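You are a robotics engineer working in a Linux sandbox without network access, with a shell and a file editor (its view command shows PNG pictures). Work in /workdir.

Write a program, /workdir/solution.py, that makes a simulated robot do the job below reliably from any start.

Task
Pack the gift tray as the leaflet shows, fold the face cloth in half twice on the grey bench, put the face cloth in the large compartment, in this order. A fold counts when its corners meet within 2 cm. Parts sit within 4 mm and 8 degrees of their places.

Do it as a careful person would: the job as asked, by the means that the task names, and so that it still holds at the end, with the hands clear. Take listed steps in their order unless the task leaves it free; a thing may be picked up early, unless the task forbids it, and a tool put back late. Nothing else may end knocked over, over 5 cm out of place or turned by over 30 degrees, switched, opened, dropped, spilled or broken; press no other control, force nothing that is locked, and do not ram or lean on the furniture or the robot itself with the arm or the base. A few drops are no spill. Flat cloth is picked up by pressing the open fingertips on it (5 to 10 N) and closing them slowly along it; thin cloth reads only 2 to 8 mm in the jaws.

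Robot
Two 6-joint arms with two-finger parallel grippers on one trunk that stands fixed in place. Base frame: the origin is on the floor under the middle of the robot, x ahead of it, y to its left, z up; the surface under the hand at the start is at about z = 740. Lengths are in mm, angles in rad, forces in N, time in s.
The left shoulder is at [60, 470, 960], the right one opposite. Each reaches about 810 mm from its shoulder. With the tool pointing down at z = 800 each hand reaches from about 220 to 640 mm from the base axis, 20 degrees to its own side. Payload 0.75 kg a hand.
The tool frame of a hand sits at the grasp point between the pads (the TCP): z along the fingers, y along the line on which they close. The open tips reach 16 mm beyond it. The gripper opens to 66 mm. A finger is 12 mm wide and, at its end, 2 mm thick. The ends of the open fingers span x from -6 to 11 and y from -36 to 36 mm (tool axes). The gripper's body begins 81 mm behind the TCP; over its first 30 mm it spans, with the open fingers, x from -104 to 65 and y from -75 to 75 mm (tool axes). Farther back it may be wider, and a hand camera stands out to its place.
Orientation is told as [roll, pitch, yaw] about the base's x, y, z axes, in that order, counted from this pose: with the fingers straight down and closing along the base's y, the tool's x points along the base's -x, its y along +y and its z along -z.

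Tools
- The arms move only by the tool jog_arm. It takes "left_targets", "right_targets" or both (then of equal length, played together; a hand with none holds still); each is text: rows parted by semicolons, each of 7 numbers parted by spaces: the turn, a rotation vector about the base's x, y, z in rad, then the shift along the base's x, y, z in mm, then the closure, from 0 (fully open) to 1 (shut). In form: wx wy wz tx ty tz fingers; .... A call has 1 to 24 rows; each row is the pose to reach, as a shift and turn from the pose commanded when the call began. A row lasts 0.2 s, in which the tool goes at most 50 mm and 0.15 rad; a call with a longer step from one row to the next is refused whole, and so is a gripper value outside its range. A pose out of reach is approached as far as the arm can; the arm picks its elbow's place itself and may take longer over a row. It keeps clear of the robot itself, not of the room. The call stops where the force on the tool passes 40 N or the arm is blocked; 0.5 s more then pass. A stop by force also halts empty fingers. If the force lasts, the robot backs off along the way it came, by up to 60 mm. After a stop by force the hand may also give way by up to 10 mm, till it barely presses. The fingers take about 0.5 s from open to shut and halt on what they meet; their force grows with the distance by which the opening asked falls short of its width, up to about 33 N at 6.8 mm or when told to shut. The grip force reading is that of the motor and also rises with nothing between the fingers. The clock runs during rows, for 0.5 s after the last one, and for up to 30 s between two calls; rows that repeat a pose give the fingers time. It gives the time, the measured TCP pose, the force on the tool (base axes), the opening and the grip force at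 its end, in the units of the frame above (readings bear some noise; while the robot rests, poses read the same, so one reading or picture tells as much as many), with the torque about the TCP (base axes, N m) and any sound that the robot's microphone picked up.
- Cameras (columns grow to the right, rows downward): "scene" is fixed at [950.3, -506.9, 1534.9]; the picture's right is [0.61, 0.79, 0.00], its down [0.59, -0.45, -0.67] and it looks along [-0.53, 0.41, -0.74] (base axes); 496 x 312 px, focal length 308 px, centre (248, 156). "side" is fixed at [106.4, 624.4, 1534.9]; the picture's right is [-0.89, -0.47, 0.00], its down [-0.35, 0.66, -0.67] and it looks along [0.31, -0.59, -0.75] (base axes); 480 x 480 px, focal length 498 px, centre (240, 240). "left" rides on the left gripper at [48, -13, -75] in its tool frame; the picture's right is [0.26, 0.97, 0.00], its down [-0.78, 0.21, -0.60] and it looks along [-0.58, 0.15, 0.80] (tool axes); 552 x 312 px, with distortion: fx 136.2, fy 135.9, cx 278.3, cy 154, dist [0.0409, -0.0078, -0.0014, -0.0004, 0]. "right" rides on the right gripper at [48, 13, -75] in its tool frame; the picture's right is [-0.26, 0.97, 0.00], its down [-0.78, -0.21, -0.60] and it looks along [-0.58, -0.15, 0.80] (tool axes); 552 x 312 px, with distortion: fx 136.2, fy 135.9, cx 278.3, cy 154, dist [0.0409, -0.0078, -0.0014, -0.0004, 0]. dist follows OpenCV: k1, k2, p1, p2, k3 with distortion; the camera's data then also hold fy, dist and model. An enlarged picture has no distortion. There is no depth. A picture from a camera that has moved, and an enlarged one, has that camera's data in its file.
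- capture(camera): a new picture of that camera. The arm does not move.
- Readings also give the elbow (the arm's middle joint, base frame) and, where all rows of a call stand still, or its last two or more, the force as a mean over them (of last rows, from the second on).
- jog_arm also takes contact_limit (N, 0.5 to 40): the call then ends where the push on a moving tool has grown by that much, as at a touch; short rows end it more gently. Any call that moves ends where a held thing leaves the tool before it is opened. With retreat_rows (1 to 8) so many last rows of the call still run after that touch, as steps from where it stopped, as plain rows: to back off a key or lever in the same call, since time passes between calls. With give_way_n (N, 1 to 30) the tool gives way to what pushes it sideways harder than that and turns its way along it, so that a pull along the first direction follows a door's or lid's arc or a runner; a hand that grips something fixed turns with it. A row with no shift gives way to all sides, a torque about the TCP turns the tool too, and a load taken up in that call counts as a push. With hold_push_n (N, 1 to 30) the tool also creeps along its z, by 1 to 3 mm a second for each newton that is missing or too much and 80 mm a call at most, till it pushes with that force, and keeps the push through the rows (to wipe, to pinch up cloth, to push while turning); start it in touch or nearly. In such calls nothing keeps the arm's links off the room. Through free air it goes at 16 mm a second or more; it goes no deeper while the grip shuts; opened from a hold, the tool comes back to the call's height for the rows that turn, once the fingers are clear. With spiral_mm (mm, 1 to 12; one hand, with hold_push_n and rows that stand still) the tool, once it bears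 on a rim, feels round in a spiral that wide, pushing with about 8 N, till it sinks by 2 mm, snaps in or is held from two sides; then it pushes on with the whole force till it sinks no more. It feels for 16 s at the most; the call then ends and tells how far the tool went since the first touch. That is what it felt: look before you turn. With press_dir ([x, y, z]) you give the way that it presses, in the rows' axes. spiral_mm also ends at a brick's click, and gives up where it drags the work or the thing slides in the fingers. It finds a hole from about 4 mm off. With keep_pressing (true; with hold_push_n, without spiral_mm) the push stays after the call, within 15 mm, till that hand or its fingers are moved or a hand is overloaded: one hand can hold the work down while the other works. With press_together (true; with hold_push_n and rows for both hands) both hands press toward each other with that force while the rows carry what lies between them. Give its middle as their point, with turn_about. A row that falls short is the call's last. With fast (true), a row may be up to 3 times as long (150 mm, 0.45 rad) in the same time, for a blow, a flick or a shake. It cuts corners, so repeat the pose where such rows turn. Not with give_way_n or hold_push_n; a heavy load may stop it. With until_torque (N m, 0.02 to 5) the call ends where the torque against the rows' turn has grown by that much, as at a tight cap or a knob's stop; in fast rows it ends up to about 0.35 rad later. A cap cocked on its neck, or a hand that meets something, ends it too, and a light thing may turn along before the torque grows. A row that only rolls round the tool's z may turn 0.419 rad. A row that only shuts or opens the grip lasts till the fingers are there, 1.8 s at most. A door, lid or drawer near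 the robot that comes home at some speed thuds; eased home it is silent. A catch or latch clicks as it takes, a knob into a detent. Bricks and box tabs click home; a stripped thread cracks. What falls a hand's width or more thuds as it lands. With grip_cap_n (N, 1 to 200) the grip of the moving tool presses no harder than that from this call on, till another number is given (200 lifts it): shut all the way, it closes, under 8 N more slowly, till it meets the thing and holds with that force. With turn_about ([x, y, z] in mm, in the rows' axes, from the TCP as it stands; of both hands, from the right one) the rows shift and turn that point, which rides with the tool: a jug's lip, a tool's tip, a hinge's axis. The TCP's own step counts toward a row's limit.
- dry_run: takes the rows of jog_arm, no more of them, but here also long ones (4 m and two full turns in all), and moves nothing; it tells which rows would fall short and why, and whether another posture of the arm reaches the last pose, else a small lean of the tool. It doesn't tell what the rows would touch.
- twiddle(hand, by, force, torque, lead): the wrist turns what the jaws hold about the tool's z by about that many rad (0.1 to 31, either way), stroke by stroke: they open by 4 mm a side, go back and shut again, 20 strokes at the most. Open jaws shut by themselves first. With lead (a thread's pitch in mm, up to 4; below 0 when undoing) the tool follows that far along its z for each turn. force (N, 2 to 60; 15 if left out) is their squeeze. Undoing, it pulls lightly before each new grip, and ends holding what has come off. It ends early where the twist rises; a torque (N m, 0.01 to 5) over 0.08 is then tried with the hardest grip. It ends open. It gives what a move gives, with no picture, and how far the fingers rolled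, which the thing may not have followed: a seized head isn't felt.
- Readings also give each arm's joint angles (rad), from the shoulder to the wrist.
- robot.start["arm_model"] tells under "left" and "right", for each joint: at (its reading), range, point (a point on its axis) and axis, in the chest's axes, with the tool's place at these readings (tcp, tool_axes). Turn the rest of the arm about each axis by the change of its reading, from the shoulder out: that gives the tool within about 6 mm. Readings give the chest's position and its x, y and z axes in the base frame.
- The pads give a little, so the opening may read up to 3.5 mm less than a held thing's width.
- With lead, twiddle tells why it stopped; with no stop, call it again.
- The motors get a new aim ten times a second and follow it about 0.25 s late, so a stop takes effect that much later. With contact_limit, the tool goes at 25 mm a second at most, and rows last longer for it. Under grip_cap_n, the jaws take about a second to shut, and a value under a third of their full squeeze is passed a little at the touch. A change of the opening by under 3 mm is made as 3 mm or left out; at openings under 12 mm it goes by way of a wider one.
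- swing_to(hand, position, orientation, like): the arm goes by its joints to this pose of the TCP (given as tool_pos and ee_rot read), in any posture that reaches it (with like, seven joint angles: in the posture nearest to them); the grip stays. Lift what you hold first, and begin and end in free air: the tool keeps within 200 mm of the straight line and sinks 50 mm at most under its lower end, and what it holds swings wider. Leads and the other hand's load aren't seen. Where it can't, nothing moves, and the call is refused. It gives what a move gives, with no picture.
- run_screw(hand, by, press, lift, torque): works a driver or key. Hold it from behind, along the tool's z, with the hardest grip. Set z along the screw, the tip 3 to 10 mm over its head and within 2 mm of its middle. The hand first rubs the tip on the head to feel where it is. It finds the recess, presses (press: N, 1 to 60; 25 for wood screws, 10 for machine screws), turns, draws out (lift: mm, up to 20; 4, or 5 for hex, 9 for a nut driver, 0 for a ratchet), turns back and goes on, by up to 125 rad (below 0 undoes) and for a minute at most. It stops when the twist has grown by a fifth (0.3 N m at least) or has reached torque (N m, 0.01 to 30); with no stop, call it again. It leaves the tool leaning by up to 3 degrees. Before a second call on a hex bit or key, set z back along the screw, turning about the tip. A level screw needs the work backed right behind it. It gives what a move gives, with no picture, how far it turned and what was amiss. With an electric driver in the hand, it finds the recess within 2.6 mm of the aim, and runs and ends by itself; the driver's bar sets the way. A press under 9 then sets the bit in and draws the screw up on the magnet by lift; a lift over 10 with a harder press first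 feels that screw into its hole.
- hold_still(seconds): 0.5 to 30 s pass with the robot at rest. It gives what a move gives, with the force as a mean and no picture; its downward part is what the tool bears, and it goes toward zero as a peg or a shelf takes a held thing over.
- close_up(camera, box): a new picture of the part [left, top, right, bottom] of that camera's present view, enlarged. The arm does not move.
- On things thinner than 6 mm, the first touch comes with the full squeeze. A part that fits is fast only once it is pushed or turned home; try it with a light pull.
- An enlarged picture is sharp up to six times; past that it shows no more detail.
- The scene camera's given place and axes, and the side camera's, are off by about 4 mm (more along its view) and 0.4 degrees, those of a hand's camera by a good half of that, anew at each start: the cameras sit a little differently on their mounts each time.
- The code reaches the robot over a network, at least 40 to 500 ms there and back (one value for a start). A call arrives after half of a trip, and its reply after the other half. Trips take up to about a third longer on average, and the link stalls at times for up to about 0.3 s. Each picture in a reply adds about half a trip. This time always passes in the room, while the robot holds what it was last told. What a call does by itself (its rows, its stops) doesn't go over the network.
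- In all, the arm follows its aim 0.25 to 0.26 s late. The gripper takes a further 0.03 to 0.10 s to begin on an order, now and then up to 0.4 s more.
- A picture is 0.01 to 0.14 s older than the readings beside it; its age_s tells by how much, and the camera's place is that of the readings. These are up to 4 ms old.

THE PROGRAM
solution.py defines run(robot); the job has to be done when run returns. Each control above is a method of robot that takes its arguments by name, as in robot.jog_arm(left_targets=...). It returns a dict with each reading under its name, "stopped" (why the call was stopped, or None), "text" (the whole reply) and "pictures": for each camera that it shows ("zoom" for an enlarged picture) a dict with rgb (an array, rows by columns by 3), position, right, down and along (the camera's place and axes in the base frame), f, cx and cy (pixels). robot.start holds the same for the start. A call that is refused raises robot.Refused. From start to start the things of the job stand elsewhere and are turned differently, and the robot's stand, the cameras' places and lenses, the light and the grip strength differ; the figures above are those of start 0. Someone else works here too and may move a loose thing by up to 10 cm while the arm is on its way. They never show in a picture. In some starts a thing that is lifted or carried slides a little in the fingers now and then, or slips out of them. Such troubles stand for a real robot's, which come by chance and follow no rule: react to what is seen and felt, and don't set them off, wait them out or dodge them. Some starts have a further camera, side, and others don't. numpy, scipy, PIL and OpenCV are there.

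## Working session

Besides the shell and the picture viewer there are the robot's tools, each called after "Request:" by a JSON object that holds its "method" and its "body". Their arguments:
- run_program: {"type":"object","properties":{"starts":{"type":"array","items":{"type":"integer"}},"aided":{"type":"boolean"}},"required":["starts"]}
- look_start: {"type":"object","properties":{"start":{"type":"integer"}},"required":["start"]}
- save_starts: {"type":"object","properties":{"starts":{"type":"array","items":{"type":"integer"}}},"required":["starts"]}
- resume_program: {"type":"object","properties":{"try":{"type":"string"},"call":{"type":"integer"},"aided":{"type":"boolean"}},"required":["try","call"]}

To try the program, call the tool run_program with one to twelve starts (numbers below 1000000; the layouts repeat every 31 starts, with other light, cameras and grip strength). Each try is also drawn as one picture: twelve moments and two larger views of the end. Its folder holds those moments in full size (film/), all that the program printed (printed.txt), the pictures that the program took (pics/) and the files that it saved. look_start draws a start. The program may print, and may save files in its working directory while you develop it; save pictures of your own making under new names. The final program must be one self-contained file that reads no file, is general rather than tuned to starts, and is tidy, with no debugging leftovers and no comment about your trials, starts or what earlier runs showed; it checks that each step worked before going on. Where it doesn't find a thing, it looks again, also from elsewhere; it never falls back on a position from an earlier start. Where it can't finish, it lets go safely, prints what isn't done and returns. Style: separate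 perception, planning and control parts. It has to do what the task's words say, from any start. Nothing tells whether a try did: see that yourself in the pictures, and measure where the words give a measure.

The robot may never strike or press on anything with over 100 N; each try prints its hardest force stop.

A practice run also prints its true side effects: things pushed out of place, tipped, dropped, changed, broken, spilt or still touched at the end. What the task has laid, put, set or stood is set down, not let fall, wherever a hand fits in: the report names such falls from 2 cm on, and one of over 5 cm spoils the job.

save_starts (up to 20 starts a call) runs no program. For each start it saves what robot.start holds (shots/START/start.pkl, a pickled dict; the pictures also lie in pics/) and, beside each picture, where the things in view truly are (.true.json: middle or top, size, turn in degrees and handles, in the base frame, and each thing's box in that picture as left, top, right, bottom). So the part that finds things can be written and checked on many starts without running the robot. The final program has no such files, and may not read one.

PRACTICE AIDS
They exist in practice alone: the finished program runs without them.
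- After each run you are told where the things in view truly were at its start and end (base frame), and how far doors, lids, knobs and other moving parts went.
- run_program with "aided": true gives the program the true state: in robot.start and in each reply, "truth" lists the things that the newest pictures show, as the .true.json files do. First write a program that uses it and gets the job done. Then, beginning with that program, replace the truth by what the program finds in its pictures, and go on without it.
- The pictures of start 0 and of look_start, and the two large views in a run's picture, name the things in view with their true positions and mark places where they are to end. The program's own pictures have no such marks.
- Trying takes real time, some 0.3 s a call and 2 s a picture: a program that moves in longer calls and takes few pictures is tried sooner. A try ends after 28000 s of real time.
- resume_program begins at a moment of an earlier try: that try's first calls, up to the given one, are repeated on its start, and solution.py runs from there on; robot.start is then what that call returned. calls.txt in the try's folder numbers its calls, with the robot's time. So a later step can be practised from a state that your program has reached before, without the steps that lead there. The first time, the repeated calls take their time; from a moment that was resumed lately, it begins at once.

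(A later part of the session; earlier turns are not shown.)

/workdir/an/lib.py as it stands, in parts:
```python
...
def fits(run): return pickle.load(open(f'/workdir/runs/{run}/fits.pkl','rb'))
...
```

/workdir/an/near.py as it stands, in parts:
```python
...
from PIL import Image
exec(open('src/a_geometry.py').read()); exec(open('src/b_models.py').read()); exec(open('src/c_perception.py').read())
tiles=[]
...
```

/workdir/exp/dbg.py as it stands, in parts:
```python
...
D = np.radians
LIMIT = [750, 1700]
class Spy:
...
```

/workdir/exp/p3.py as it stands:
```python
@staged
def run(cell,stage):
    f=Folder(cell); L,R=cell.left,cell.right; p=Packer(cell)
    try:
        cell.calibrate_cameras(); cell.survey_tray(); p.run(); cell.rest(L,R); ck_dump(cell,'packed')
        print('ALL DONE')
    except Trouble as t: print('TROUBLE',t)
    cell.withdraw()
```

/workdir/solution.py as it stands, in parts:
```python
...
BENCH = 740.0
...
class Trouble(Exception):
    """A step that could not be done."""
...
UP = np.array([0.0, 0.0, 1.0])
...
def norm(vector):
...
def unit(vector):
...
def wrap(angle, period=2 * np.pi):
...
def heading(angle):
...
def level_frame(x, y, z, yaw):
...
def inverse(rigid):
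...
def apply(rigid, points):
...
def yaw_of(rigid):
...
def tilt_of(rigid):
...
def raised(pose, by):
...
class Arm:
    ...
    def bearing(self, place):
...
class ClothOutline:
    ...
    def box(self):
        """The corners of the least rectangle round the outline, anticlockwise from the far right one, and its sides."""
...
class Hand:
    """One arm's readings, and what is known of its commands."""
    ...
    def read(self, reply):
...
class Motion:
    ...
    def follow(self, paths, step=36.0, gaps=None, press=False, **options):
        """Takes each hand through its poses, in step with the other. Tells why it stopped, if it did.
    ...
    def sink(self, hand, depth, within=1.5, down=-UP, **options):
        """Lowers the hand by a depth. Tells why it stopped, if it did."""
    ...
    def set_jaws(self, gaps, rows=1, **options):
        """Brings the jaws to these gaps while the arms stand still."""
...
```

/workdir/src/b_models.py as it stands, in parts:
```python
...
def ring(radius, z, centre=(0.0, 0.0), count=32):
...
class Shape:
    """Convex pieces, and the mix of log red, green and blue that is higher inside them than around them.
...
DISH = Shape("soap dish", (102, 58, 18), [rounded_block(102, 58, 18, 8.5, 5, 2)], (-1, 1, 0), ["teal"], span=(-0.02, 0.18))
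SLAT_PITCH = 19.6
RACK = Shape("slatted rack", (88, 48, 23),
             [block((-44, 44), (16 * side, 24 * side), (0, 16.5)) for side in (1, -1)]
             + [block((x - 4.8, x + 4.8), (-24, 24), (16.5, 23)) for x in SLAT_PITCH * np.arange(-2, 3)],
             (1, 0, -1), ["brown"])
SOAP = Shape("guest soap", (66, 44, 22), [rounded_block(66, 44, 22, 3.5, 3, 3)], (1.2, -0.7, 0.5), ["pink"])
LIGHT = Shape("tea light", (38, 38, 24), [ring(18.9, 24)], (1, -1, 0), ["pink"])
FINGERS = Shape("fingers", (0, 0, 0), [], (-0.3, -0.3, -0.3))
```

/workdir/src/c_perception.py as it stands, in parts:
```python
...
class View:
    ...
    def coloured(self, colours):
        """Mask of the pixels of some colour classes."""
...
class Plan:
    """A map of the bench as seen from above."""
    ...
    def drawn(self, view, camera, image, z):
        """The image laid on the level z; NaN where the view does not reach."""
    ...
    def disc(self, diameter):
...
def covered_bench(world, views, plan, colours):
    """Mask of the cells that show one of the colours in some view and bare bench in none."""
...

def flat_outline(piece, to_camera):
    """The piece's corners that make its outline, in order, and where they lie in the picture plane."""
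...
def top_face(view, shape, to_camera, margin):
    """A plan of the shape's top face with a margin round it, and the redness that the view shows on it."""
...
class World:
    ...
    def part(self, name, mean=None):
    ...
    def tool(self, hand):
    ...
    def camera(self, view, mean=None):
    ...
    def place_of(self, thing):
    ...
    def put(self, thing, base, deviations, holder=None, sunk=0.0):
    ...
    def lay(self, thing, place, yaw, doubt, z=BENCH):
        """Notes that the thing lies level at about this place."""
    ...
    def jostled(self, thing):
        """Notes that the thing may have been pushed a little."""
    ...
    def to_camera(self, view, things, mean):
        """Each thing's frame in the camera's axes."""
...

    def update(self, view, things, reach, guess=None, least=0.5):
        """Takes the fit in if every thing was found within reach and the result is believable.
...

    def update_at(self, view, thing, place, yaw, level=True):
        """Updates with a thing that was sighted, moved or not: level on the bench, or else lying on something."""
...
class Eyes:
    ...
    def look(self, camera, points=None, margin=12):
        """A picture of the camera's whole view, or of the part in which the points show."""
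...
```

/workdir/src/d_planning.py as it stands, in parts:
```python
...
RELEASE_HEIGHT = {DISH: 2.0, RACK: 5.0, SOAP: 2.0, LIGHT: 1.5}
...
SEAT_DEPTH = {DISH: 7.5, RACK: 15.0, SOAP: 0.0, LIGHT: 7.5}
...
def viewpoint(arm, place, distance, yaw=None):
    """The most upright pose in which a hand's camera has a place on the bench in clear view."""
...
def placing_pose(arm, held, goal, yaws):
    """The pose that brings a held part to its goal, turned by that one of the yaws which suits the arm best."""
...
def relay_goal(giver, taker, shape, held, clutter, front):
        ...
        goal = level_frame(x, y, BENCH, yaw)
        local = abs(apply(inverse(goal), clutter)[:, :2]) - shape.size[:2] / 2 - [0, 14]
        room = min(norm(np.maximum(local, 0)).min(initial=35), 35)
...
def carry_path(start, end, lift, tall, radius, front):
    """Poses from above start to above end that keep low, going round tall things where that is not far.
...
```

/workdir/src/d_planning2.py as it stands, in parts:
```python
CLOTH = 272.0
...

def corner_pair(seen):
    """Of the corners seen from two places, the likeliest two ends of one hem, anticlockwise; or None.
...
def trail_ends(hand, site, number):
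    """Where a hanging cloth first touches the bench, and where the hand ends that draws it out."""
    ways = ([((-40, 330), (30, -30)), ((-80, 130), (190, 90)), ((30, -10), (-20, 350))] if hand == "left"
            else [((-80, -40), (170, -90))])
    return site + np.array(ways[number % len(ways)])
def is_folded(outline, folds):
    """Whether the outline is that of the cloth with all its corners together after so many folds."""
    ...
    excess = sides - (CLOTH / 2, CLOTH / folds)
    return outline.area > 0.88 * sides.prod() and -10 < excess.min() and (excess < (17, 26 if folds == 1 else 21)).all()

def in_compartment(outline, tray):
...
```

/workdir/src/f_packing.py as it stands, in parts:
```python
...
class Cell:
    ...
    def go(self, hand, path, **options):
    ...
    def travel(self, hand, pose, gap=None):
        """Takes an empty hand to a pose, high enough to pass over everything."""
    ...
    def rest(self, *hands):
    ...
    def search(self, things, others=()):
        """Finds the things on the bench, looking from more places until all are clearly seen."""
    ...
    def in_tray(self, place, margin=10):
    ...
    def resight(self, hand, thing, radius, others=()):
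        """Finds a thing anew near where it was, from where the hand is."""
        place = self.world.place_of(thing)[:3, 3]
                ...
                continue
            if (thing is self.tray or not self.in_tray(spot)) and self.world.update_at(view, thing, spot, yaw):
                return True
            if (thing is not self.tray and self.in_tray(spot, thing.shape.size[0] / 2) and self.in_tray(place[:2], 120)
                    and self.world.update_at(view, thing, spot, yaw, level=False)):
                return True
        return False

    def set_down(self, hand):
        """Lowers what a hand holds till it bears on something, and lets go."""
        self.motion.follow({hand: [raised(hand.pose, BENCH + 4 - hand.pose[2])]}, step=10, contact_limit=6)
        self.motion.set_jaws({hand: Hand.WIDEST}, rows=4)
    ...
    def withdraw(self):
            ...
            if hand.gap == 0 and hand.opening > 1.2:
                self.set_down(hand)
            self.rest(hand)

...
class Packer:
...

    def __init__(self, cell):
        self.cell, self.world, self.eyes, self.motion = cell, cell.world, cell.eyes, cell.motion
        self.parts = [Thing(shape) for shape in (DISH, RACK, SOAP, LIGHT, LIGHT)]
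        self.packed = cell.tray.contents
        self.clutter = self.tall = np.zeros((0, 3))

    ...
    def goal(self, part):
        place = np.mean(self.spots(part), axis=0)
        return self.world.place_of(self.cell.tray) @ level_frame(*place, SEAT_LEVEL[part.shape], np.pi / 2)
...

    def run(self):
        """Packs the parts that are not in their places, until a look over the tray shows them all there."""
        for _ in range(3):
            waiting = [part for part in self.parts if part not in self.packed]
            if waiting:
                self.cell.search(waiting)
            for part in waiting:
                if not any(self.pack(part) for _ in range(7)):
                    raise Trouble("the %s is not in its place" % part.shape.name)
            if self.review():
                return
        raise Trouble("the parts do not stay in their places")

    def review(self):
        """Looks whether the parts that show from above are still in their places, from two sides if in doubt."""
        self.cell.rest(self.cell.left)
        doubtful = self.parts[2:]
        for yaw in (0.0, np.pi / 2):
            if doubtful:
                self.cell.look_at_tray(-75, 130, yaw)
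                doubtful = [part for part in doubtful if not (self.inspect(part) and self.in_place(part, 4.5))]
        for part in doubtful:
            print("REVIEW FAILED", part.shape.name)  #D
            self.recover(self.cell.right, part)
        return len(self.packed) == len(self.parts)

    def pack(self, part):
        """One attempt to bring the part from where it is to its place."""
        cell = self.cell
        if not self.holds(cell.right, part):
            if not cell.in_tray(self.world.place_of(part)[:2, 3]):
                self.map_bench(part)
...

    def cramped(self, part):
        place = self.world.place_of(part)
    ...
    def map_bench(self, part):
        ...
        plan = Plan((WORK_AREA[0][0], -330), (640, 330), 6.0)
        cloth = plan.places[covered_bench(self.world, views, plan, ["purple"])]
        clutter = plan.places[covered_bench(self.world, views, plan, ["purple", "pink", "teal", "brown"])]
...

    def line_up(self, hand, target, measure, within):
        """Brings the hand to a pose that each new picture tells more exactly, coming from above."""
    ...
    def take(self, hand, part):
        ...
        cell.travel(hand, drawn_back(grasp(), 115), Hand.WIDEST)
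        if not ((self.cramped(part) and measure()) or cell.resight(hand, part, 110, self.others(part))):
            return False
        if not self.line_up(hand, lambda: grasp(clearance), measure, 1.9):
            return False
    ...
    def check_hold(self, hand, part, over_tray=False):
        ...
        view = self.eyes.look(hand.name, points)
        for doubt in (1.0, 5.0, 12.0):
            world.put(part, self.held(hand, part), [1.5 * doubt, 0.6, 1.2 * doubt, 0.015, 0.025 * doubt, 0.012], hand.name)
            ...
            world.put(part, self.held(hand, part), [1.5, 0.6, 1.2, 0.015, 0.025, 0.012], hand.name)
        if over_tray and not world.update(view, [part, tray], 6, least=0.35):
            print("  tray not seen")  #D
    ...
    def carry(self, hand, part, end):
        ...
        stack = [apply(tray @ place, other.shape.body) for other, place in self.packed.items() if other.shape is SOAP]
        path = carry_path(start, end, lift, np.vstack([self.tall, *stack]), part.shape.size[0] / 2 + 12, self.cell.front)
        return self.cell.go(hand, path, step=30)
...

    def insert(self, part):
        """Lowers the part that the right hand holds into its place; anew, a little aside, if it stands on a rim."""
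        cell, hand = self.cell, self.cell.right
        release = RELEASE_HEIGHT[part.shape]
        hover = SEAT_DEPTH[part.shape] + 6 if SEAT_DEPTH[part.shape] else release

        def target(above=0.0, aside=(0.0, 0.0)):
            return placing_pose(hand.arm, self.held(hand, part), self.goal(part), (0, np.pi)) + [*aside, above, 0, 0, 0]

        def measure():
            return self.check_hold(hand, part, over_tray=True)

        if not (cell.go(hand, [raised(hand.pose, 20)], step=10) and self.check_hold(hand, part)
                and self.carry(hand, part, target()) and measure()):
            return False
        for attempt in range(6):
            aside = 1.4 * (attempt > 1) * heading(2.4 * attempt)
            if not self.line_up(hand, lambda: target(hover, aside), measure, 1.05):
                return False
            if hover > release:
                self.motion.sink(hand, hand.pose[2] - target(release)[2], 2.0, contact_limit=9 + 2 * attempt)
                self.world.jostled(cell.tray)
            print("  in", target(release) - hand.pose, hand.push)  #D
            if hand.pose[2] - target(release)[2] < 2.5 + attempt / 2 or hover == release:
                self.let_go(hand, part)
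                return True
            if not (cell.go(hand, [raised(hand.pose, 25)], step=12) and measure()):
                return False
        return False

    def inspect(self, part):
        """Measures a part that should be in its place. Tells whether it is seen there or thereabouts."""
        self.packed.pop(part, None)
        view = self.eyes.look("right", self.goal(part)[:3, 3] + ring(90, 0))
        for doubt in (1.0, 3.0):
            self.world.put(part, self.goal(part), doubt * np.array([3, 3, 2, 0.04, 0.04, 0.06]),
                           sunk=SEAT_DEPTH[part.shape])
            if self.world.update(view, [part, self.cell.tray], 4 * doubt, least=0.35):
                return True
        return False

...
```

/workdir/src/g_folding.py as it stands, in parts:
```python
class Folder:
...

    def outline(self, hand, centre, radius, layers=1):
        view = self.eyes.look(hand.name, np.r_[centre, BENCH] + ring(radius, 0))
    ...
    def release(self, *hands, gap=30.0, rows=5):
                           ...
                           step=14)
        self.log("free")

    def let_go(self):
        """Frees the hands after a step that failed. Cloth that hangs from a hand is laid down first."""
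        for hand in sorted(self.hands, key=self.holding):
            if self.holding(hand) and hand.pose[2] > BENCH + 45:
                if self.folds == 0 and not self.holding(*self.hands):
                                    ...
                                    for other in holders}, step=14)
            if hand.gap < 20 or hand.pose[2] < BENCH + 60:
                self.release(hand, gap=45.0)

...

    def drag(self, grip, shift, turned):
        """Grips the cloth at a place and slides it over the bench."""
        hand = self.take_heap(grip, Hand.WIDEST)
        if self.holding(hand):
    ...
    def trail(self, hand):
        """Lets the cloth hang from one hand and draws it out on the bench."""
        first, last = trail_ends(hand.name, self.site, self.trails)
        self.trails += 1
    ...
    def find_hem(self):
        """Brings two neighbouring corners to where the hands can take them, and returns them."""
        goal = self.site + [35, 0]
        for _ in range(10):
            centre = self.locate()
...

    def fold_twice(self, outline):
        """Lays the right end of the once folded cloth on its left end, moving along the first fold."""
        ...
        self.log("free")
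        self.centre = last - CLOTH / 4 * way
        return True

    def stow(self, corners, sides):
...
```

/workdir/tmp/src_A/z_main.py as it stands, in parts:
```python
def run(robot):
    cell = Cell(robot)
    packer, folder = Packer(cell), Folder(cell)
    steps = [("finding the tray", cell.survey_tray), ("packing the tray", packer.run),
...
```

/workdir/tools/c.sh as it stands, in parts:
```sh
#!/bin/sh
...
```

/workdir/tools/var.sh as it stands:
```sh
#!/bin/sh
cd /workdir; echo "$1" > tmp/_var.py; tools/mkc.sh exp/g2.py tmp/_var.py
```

```bash
cd /workdir && for r in runs/051_* runs/049_*; do echo $r $(stat -c %y $r/f001_001.jpg | cut -c12-19) $(stat -c %y $r/out.txt | cut -c12-19) $(stat -c %y $r/film.png | cut -c12-19) $(tail -1 $r/out.txt); done; cat runs/048_start14/printed.txt | head; ls runs/048_start14 | grep -v "^[fov][0-9]"; tools/c.sh 048_start14 1 | cut -c1-220
```

```text
runs/051_start10 17:18:22 17:23:30 00:00:00 real 308 sim 297
runs/051_start2 17:18:15 17:24:14 00:00:00 real 359 sim 376
runs/051_start8 17:18:17 17:22:59 00:00:00 real 282 sim 294
runs/051_start9 17:18:19 17:41:02 00:00:00 real 1364 sim 441
runs/049_start2 17:02:08 17:09:32 00:00:00 real 445 sim 304
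runs/049_start6 17:02:09 17:11:24 00:00:00 real 556 sim 411
calls.txt
ck_hem.pkl
ck_once.pkl
ck_twice.pkl
film
film.png
fits.pkl
log.pkl
out.txt
pics
printed.txt
solution.py
z018_STATE1.png
z029_pinched.png
z034_open.png
z036_free.png
z045_STATE2.png
z051_scooped.png
z054_stow.png
z056_stow.png
z058_stow.png
z062_STATE2.png
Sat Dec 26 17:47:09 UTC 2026
RESUMED 020_start14 hem 475.7 475.7
HEM n0 t476 [[422, 142, 746], [378, 59, 744], [462, -47, 760], [482, 143, 760]] 0.3 799.0 | l [480.4 141.8 739.8] o3.2 Fz7 | r [442.2 -37.5 761.7] o4.1 Fz-4
spread n2 t479 [[415, 131, 757], [377, 45, 744], [485, -97, 869], [464, 93, 885]] 0.3 885.0 | l [464.4 90.5 863.8] o2.9 Fz-5 | r [465.2 -85.8 866.9] o3.9 Fz-4
spread n3 t482 [[537, 128, 806], [509, -140, 815], [536, -121, 1055], [513, 111, 1073]] 0.2 1073.0 | l [ 517.3 106.4 1052.5] o2.9 Fz-7 | r [ 515.4 -108.2 1051.3] o4.1 Fz-5
spread n4 t486 [[454, 125, 744], [436, -149, 744], [406, -119, 835], [385, 111, 846]] 0.5 846.0 | l [387.5 108.5 826. ] o2.9 Fz1 | r [ 387.5 -109.3 829.8] o4.1 Fz2
 near right [ 449.2 -135.9] [(([ 438.8 , -142.2]), (88.7), (0.4))]
 near left [449.2 136.0] [(([454.2, 127.9]), (178.4), (0.1))]
spread n7 t488 [[454, 125, 744], [436, -149, 744], [430, -113, 785], [424, 108, 805]] 0.5 805.0 | l [424.6 105.4 785.2] o2.7 Fz0 | r [ 411.3 -101.8 783.3] o4.1 Fz3
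 near right [ 438.8 -142.2] [(([ 438.2, -142.4]), (86.7), (0.3))]
 near left [454.2 127.9] [(([454.7, 126.9]), (177.9), (0.3))]
spread n10 t490 [[456, 124, 744], [436, -148, 744], [441, -116, 755], [440, 105, 776]] 0.5 776.0 | l [437.8 102.3 756.3] o2.7 Fz1 | r [ 422.5 -105.4 756.5] o3.9 Fz2
open n11 t492 [[456, 124, 744], [435, -150, 744], [440, -128, 758], [443, 116, 773]] 0.5 773.0 | l [439.6 102.5 756.6] o29.8 Fz2 | r [ 424.5 -104.1 756.4] o29.8 Fz2
free n12 t494 [[456, 124, 744], [435, -150, 744], [443, -140, 752], [451, 126, 758]] 0.5 758.0 | l [439.4 104.5 820.2] o29.8 Fz-4 | r [ 423.5 -106.6 820.4] o29.8 Fz-6
 box 38870.0 [141.1 285.2] 1.0
STATE1 n17 t504 [[456, 124, 744], [435, -150, 744], [443, -140, 752], [451, 126, 758]] 0.5 758.0 | r [381. -19.6 992.3] o65.6 Fz-5
 first [ 368.6 -142.5] 86.6
 first [ 368.6 -142.6] 86.6
down n26 t512 [[456, 124, 744], [435, -150, 744], [443, -140, 752], [451, 126, 758]] 0.5 758.0 | r [ 368.8 -130.4 747.2] o46.6 Fz12
pinched n28 t516 [[454, 116, 744], [431, -160, 743], [439, -153, 748], [450, 118, 757]] 0.5 762.0 | r [ 369.9 -130.1 744.5] o10.9 Fz8
arc n30 t520 [[455, 111, 744], [424, -41, 847], [450, -13, 865], [450, 113, 757]] 0.2 881.0 | r [375.8 4.9 853.5] o10.9 Fz-1
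 last [384.1 122.6]
arc n32 t523 [455, 112, 744] rel [[-5, 1, 14], [1, -33, 45], [-21, -51, 49]] 0.2 793.0 SPREAD 55 | r [380.5 86. 765.3] o10.5 Fz4
open n33 t525 [454, 111, 744] rel [[-4, 2, 10], [7, 3, 23], [0, -5, 30]] 0.2 799.0 SPREAD 11 | r [382. 97.7 769.3] o30.4 Fz2
free n35 t527 [454, 111, 743] rel [[-3, 3, 7], [6, 7, 17], [2, -2, 22]] 0.2 776.0 SPREAD 10 | r [380.3 97.6 825.3] o30.4 Fz-4
 box 21579.0 [156.9 147.5] 1.0
 box 21277.0 [154.4 146.8] 1.0
STATE2 n44 t540 [454, 111, 743] rel [[-3, 3, 7], [6, 7, 17], [2, -2, 22]] 0.2 776.0 SPREAD 10 | r [346.4 18.1 983.3] o65.3 Fz-4
scooped n50 t550 [454, 118, 743] rel [[-3, 3, 8], [6, 6, 18], [2, -3, 23]] 0.2 777.0 SPREAD 10 | r [384.8 30.7 753.4] o9.7 Fz6
stow n53 t557 [559, 1, 743] rel [[-5, 2, 8], [3, 8, 18], [0, -3, 23]] 0.2 796.0 SPREAD 11 | r [515.2 -97.1 769.3] o9.4 Fz-4
stow n55 t560 [582, -144, 743] rel [[-4, 4, 4], [4, 9, 9], [1, 0, 20]] 0.2 832.0 SPREAD 10 | r [ 521.2 -222.4 806.8] o9.4 Fz-4
stow n57 t562 [583, -239, 747] rel [[-3, 2, 8], [5, 6, 17], [4, -6, 22]] 0.2 800.0 SPREAD 12 | r [ 526.5 -330.4 774.9] o9.4 Fz3
free n60 t566 [583, -239, 747] rel [[-3, 2, 8], [5, 6, 17], [5, -8, 21]] 0.2 779.0 SPREAD 14 | r [ 524.3 -352.7 861.7] o31.6 Fz-5
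STATE2 n61 t569 [583, -239, 747] rel [[-3, 2, 8], [5, 6, 17], [5, -8, 21]] 0.2 779.0 SPREAD 14 
real 223 sim 569
```

```bash
cd /workdir && cp -r src tmp/src_051 && python3 - <<'E'
import re
def sub(f,a,b,n=1):
    s=open(f).read(); assert s.count(a)>=1,(f,a); assert n!=1 or s.count(a)==1,(f,a,s.count(a)); open(f,'w').write(s.replace(a,b))
f='src/c_perception.py'
s=open(f).read()
a=s.index('    def update(self, view, things, reach'); b=s.index('    def update_at(')
s=s[:a]+'''    def sound_fit(self, view, things, reach, guess=None, least=0.5, by_pattern=True):
        """The fit, if it finds that share of every thing within reach and is believable; else None.

        The rack may fit better a slat farther on.
        """
        fit = self.fit(view, things, reach, guess, by_pattern)
        if things[0].shape is RACK and 0.3 < fit.shares[0] < 0.8:
            pitch = SLAT_PITCH * np.eye(len(fit.mean))[self.belief.blocks[things[0]][0]]
            for other in [self.fit(view, things, reach, fit.mean + side * pitch) for side in (1, -1)]:
                fit = other if other.shares[0] > fit.shares[0] + 0.08 else fit
        change = fit.mean - self.belief.mean
        return fit if min(fit.shares) >= least and change @ np.linalg.solve(self.belief.spread, change) < 60 else None

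    def adopt(self, fit):
        if fit:
            self.belief.mean, self.belief.spread = fit.mean, (fit.spread + fit.spread.T) / 2
        return bool(fit)

    def update(self, view, things, reach, guess=None, least=0.5):
        """Takes the picture in, if it fits. The soap's pattern is learnt from the clearest view of its outline."""
        first = things[0]
        if first.shape is SOAP and not first.holder and first.clarity < 0.9:
            fit = self.sound_fit(view, things, reach, guess, max(0.85, first.clarity) if first.clarity else least, False)
            if self.adopt(fit):
                first.pattern = top_face(view, first.shape, self.to_camera(view, [first], fit.mean)[0], -3.5)[1]
                first.clarity = fit.shares[0]
            if fit or not first.clarity:
                return bool(fit)
        return self.adopt(self.sound_fit(view, things, reach, guess, least))

    def remeasure(self, view, things, base, doubts, least=0.5, **setting):
        """Measures the first thing anew, from a supposed place and with the least of the doubts that lets it fit well."""
        best = None
        for deviations in doubts:
            self.put(things[0], base, deviations, **setting)
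            fit = self.sound_fit(view, things, 3.5 + deviations[0], least=least)
            if fit and (not best or fit.shares[0] > best.shares[0] + 0.12):
                best = fit
            if best and best.shares[0] > 0.8:
                break
        self.put(things[0], base, doubts[0], **setting)
        return self.adopt(best)

'''+s[b:]
s=s.replace('''def flat_outline(piece''','''def cloth_beside(view, camera, shape, place, margin):
    """The places on a part, or within a margin of it, at which the cloth shows."""
    plan = Plan(place[:2, 3] - 75, place[:2, 3] + 75, 2.0)
    mask = (plan.drawn(view, camera, view.coloured(["purple"]), BENCH + 12) > 0.5).astype(np.uint8)
    spots = plan.places[cv2.morphologyEx(mask, cv2.MORPH_OPEN, plan.disc(8)) > 0]
    return spots[distance_to(shape, place, spots) < margin]


def flat_outline(piece''',1)
open(f,'w').write(s)

sub('src/b_models.py','FINGERS = Shape("fingers", (0, 0, 0), [], (-0.3, -0.3, -0.3))','''FINGERS = Shape("fingers", (0, 0, 0), [], (-0.3, -0.3, -0.3))


def distance_to(shape, place, spots):
    """How far places on the bench are from the footprint of a shape."""
    local = (spots - place[:2, 3]) @ place[:2, :2]
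    return norm(local) - shape.size[0] / 2 if shape is LIGHT else norm(np.maximum(abs(local) - shape.size[:2] / 2, 0))''')

sub('src/d_planning2.py','''def corner_pair(seen):''','''def clearing_slide(cloth, crowded, others, front):
    """A short slide that takes the cloth's places off one thing and not on to others; each is a shape and its place."""
    def crowding(shift):
        return sum(weight * (np.maximum(25 - distance_to(*thing, cloth + shift), 0) ** 2).sum()
                   for weight, thing in [(4, crowded)] + [(1, other) for other in others]
                   ) + (np.maximum(front - cloth[:, 0] - shift[0], 0) ** 2).sum()

    return min((45 * heading(angle) for angle in np.arange(16) * np.pi / 8), key=crowding)


def corner_pair(seen):''')
sub('src/d_planning2.py','''[((-80, -40), (170, -90))])''','''[((-80, 0), (170, -40))])''')
sub('src/d_planning2.py','''    return outline.area > 0.88 * sides.prod() and -10 < excess.min() and (excess < (17, 26 if folds == 1 else 21)).all()''',
'''    return outline.area > 0.85 * sides.prod() and -10 < excess.min() and (excess < (24 if folds == 1 else 28, 30)).all()''')

f='src/f_packing.py'
sub(f,'''"""Finds a thing anew near where it was, from where the hand is."""''','''"""Finds a thing anew near where it was, from where the hand is. Returns the view that shows it, or None."""''')
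sub(f,'''self.world.update_at(view, thing, spot, yaw):
                return True''','''self.world.update_at(view, thing, spot, yaw):
                return view''')
sub(f,'''level=False)):
                return True
        return False''','''level=False)):
                return view
        return None''')
sub(f,'''    def __init__(self, cell):
        self.cell, self.world, self.eyes, self.motion = cell, cell.world, cell.eyes, cell.motion
        self.parts''','''    HOLD_DOUBTS = [(1.5, 0.6, 1.2, 0.015, 0.025, 0.012), (2.5, 0.6, 1.5, 0.015, 0.2, 0.012),
                   (7.0, 0.6, 6.0, 0.015, 0.12, 0.012), (16.0, 0.6, 14.0, 0.015, 0.3, 0.012)]
    SEAT_DOUBTS = [(3.0, 3.0, 2.0, 0.04, 0.04, 0.06), (8.0, 8.0, 6.0, 0.18, 0.18, 0.18)]

    def __init__(self, cell, folder):
        self.cell, self.world, self.eyes, self.motion = cell, cell.world, cell.eyes, cell.motion
        self.folder, self.slides = folder, 0
        self.parts''')
sub(f,'''self.clutter = self.tall = np.zeros((0, 3))''','''self.clutter = self.cloth = np.zeros((0, 2))''')
sub(f,'''if not any(self.pack(part) for _ in range(7)):''','''if not any(self.pack(part, 2.4 + attempt / 5) for attempt in range(7)):''')
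s=open(f).read()
a=s.index('    def pack(self, part):'); b=s.index('    def cramped(')
s=s[:a]+'''    def pack(self, part, within):
        """One attempt to bring the part from where it is to within that distance of its place."""
        cell, hand = self.cell, self.cell.right
        if not cell.in_tray(self.world.place_of(part)[:2, 3]):
            self.map_bench(part)
        costs = {other: self.grasp(other, part)[1] for other in (cell.left, hand)}
        if costs[hand] > max(0.45, costs[cell.left]):
            cell.rest(hand)
            if not (self.take(cell.left, part) and self.relay(part)):
                self.recover(cell.left, part)
                return False
        cell.rest(cell.left)
        if self.take(hand, part) and self.insert(part) and self.inspect(part):
            return self.in_place(part, within)
        return self.recover(hand, part) and self.in_place(part, within)

    def recover(self, hand, part):
        """Looks for a part that is not where it was thought to be. Tells whether it is seen at its place."""
        print("LOST", part.shape.name, hand.pose, hand.opening)  #D
        cell = self.cell
        if self.holds(hand, part):
            cell.set_down(hand, self.world.place_of(part)[2, 3])
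        last = self.world.place_of(part)
        self.world.lay(part, last[:2, 3], yaw_of(last), 30)
        self.motion.set_jaws({hand: Hand.WIDEST})
        cell.go(hand, [raised(hand.pose, 40)])
        cell.rest(cell.left if hand is cell.right else cell.right)
        for turned in (0, np.pi / 2):
            cell.travel(hand, viewpoint(hand.arm, last[:2, 3], 180, hand.arm.bearing(last[:2, 3]) + turned))
            if cell.resight(hand, part, 130, self.others(part)):
                near = norm(self.world.place_of(part)[:2, 3] - self.goal(part)[:2, 3]) < 8
                return near and hand is cell.right and self.inspect(part)
        cell.search([part], self.others(part))
        return False

'''+s[b:]
a=s.index('        cloth = plan.places[covered_bench'); b=s.index('    def line_up(')
s=s[:a]+'''        self.cloth = plan.places[covered_bench(self.world, views, plan, ["purple"])]
        clutter = plan.places[covered_bench(self.world, views, plan, ["purple", "pink", "teal", "brown"])]
        own = self.world.place_of(part)[:2, 3]
        self.clutter = np.vstack([clutter[norm(clutter - own) > norm(part.shape.size[:2]) / 2 + 8], self.cloth])

    def clear_cloth(self, part, view):
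        """Slides the cloth aside if the view shows it where it would be caught with the part. Tells whether it did."""
        things = [(thing.shape, self.world.place_of(thing)) for thing in (part, self.cell.tray, *self.others(part))]
        spots = cloth_beside(view, self.world.camera(view), *things[0], 11)
        print("  cloth beside", len(spots), len(cloth_beside(view, self.world.camera(view), *things[0], 25)))  #D
        if len(spots) < 6 or len(self.cloth) < 100 or self.slides == 4:
            return False
        self.slides += 1
        inner = self.cloth[distance_to(*things[0], self.cloth) > 45]
        grip = inner[np.argmin(2 * norm(inner - spots.mean(axis=0)) + norm(inner - self.cloth.mean(axis=0)))]
        self.folder.drag(grip, clearing_slide(self.cloth, things[0], things[1:], self.cell.front), 0.0, 44.0)
        return True

'''+s[b:]
s=s.replace('''        if not ((self.cramped(part) and measure()) or cell.resight(hand, part, 110, self.others(part))):
            return False
''','''        if not (self.cramped(part) and measure()):
            view = cell.resight(hand, part, 110, self.others(part))
            if not view or self.clear_cloth(part, view):
                return False
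''')
a=s.index('        for doubt in (1.0, 5.0, 12.0):'); b=s.index('        if over_tray and not world.update')
s=s[:a]+'''        world.remeasure(view, [part], self.held(hand, part), self.HOLD_DOUBTS, holder=hand.name)
'''+s[b:]
s=s.replace('''        path = carry_path(start, end, lift, np.vstack([self.tall, *stack]), part.shape.size[0] / 2 + 12, self.cell.front)''',
'''        heap = np.c_[self.cloth, np.full(len(self.cloth), BENCH + 58)][::3]
        path = carry_path(start, end, lift, np.vstack([heap, *stack]), part.shape.size[0] / 2 + 12, self.cell.front)''')
a=s.index('    def insert(self, part):')
s=s[:a]+'''    def insert(self, part):
        """Lowers the part that the right hand holds into its place and lets go.

        Where it meets a rim it is lifted and lowered anew: aside to where it tipped in the fingers, or else on a guess.
        """
        cell, hand = self.cell, self.cell.right
        release = RELEASE_HEIGHT[part.shape]
        hover = SEAT_DEPTH[part.shape] + 6 if SEAT_DEPTH[part.shape] else release
        aside = np.zeros(2)

        def target(above=0.0):
            return placing_pose(hand.arm, self.held(hand, part), self.goal(part), (0, np.pi)) + [*aside, above, 0, 0, 0]

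        def measure():
            return self.check_hold(hand, part, over_tray=True)

        if not (cell.go(hand, [raised(hand.pose, 20)], step=10) and self.check_hold(hand, part)
                and self.carry(hand, part, target()) and measure()):
            return False
        for attempt in range(5):
            if not self.line_up(hand, lambda: target(hover), measure, 1.05):
                return False
            if hover == release:
                break
            upright = self.held(hand, part)[:3, 2]
            self.motion.sink(hand, hand.pose[2] - target(release)[2], 2.0, contact_limit=9 + 2 * attempt)
            self.world.jostled(cell.tray)
            short = hand.pose[2] - target(release)[2]
            print("  in", target(release) - hand.pose, hand.push)  #D
            if part.shape is LIGHT and not self.check_hold(hand, part):
                return False
            if attempt == 4 or (short < 2.5 + attempt / 2 and norm(self.held(hand, part)[:3, 2] - upright) < 0.09):
                break
            if not (cell.go(hand, [raised(hand.pose, 25)], step=12) and measure()):
                return False
            tipped = (hand.tool[:3, :3] @ (self.held(hand, part)[:3, 2] - upright))[:2]
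            aside = aside + 1.6 * unit(tipped) if norm(tipped) > 0.07 else 1.4 * (attempt > 0) * heading(2.4 * attempt)
            print("  in: tipped", tipped, aside)  #D
        self.let_go(hand, part)
        return True

    def inspect(self, part):
        """Measures a part that should be in its place. Tells whether it is seen there or thereabouts."""
        self.packed.pop(part, None)
        view = self.eyes.look("right", self.goal(part)[:3, 3] + ring(90, 0))
        return self.world.remeasure(view, [part, self.cell.tray], self.goal(part), self.SEAT_DOUBTS, 0.35,
                                    sunk=SEAT_DEPTH[part.shape])

    def in_place(self, part, within):
        """Whether the part sits level in its place; if so, it counts as packed.

        Its distance is the least sure of what a picture tells, so it is moved along the line of sight to its level.
        """
        from_base = inverse(self.world.place_of(self.cell.tray))
        place, goal = from_base @ self.world.place_of(part), from_base @ self.goal(part)
        highest = apply(place, part.shape.body * [1, 1, 0])[:, 2].max() - goal[2, 3]
        eye = (from_base @ self.cell.right.tool @ self.world.mounts["right"])[:3, 3]
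        sight = apply(place, part.shape.size * UP) - eye
        spot = eye[:2] + sight[:2] * (goal[2, 3] + part.shape.size[2] - eye[2]) / sight[2]
        turned = 0.0 if part.shape is LIGHT else wrap(yaw_of(place) - yaw_of(goal))
        print("seated", spot - self.spots(part)[0], "raw", place[:3, 3] - [*self.spots(part)[0], goal[2, 3]], np.degrees(turned).round(1), highest.round(1), "tilt", tilt_of(place).round(3))  #D
        if (norm(spot - self.spots(part)).max() > max(within, 3.2 * (part.shape in (DISH, LIGHT)))
                or max(abs(turned), tilt_of(place)) > 0.11 or highest > (5.0 if part.shape is DISH else 6.5)):
            return False
        self.packed[part] = level_frame(*spot, goal[2, 3], yaw_of(goal) + turned)
        return True
'''
s=s.replace('''    def set_down(self, hand):
        """Lowers what a hand holds till it bears on something, and lets go."""
        self.motion.follow({hand: [raised(hand.pose, BENCH + 4 - hand.pose[2])]}, step=10, contact_limit=6)''','''    def set_down(self, hand, foot):
        """Lowers what a hand holds, whose foot is at that level, till it bears on something, and lets go."""
        self.motion.follow({hand: [raised(hand.pose, BENCH - foot)]}, step=10, contact_limit=9)''')
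s=s.replace("                self.set_down(hand)\n","                self.set_down(hand, hand.pose[2] - 6)\n")
s=s.replace("place = np.mean(self.spots(part), axis=0)","spots = self.spots(part)\n        place = 0.6 * spots[0] + 0.4 * spots[-1]")
open(f,'w').write(s)
sub('src/d_planning.py','''local = abs(apply(inverse(goal), clutter)[:, :2]) -''','''local = abs((clutter - goal[:2, 3]) @ goal[:2, :2]) -''')

f='src/g_folding.py'
s=open(f).read()
a=s.index('    def run(self):'); b=s.index('    def outline(')
s=s[:a]+'''    def run(self):
        """Looks the cloth over before each step, and goes back a step where it does not lie as it should."""
        for _ in range(16):
            outline = self.look_over() if self.folds else None
            self.log("STATE%d" % self.folds)
            if self.folds == 0:
                self.folds = int(self.take_hem(self.find_hem()) and self.fold_once())
            elif not is_folded(outline, self.folds):
                self.folds -= 1
                if self.folds == 0:
                    self.loosen()
            elif self.folds == 1:
                self.folds += self.fold_twice(outline)
            elif in_compartment(outline, self.world.place_of(self.cell.tray)):
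                return
            else:
                self.stow(*outline.box())
            self.let_go()
        raise Trouble("the face cloth did not stay folded")

    @property
    def site(self):
        """Where the middle of the once folded cloth's open edge is to lie."""
        return np.array([self.cell.front + 134, max(-50.0, self.cell.beside + 185)])

    @property
    def middle(self):
        """A place between the arms round which there is room for the loose cloth."""
        return np.maximum(self.site, [0, 15])

'''+s[b:]
s=s.replace('''    def drag(self, grip, shift, turned):''','''    def drag(self, grip, shift, turned, gap=Hand.WIDEST):''').replace("hand = self.take_heap(grip, Hand.WIDEST)","hand = self.take_heap(grip, gap)")
s=s.replace("trail_ends(hand.name, self.site, self.trails)","trail_ends(hand.name, self.middle, self.trails)")
s=s.replace("goal = self.site + [35, 0]\n        for _ in range(10):","goal = self.middle + [35, 0]\n        for _ in range(8):")
s=s.replace('''        """Frees the hands after a step that failed. Cloth that hangs from a hand is laid down first."""
        for hand in sorted(self.hands, key=self.holding):
''','''        """Frees the hands if a step has failed. Cloth that hangs from a hand is laid down first."""
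        for hand in sorted(self.hands, key=self.holding):
            if hand.gap < 20 or hand.pose[2] < BENCH + 45:  #D
                self.log("FAILED")
''').replace("hand.pose[2] < BENCH + 60:\n                self.release","hand.pose[2] < BENCH + 45:\n                self.release")
open(f,'w').write(s)
sub('src/z_main.py','packer, folder = Packer(cell), Folder(cell)','folder = Folder(cell)\n    packer = Packer(cell, folder)')
for f in('exp/g1.py','exp/p3.py','exp/g2.py'): 
    s=open(f).read().replace('Packer(cell)','Packer(cell,f)'); open(f,'w').write(s)
E
grep -v '#D$' src/g_folding.py | grep -n -B3 -A3 '"FAILED"'; sed -i 's/LIMIT = \[750, 1700\]/LIMIT = [800, 1800]/' exp/dbg.py; tools/mkc.sh exp/g1.py; tools/final.sh tmp/final.py; python3 -m pyflakes tmp/final.py; ls -la solution.py
```

```text
138-    def let_go(self):
139-        """Frees the hands if a step has failed. Cloth that hangs from a hand is laid down first."""
140-        for hand in sorted(self.hands, key=self.holding):
141:                self.log("FAILED")
142-            if self.holding(hand) and hand.pose[2] > BENCH + 45:
143-                if self.folds == 0 and not self.holding(*self.hands):
144-                    self.trail(hand)
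-rw-r--r-- 1 agent agent 555443 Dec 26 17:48 solution.py
python3.13: No module named pyflakes
```

```bash
cd /workdir && python3 - <<'E'
f='src/g_folding.py'; s=open(f).read()
s=s.replace("                self.folds += self.fold_twice(outline)\n","                self.fold_twice(outline)\n                self.folds = 2\n")
a=s.index('    def fold_twice('); t=s[a:]
t=t.replace("return False","return").replace("        self.centre = last - CLOTH / 4 * way\n        return True\n","        self.centre = last - CLOTH / 4 * way\n").replace('''        self.log("free")
        return True
''','''        self.log("free")
''')
open(f,'w').write(s[:a]+t)
E
tail -75 src/g_folding.py | grep -n return; tools/mkc.sh exp/g1.py
```

```text
3:            return False
6:            return False
9:        return True
18:            return reachable(hand.arm, make_pose(place, BENCH + height, angle_of(way) + np.pi / 2, lean * way), angle_of(way))
26:            return
35:            return path[-1] if moved and self.holding(hand) else None
38:            return
43:            return
55:            return
59:            return reachable(hand.arm, make_pose(place, BENCH + height, yaw, lean * heading(yaw + np.pi / 2)))
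62:            return [pose(apply(end, np.array([0, y, 0])), height, yaw_of(end), lean) for y, height, lean in stations]
72:                return
```

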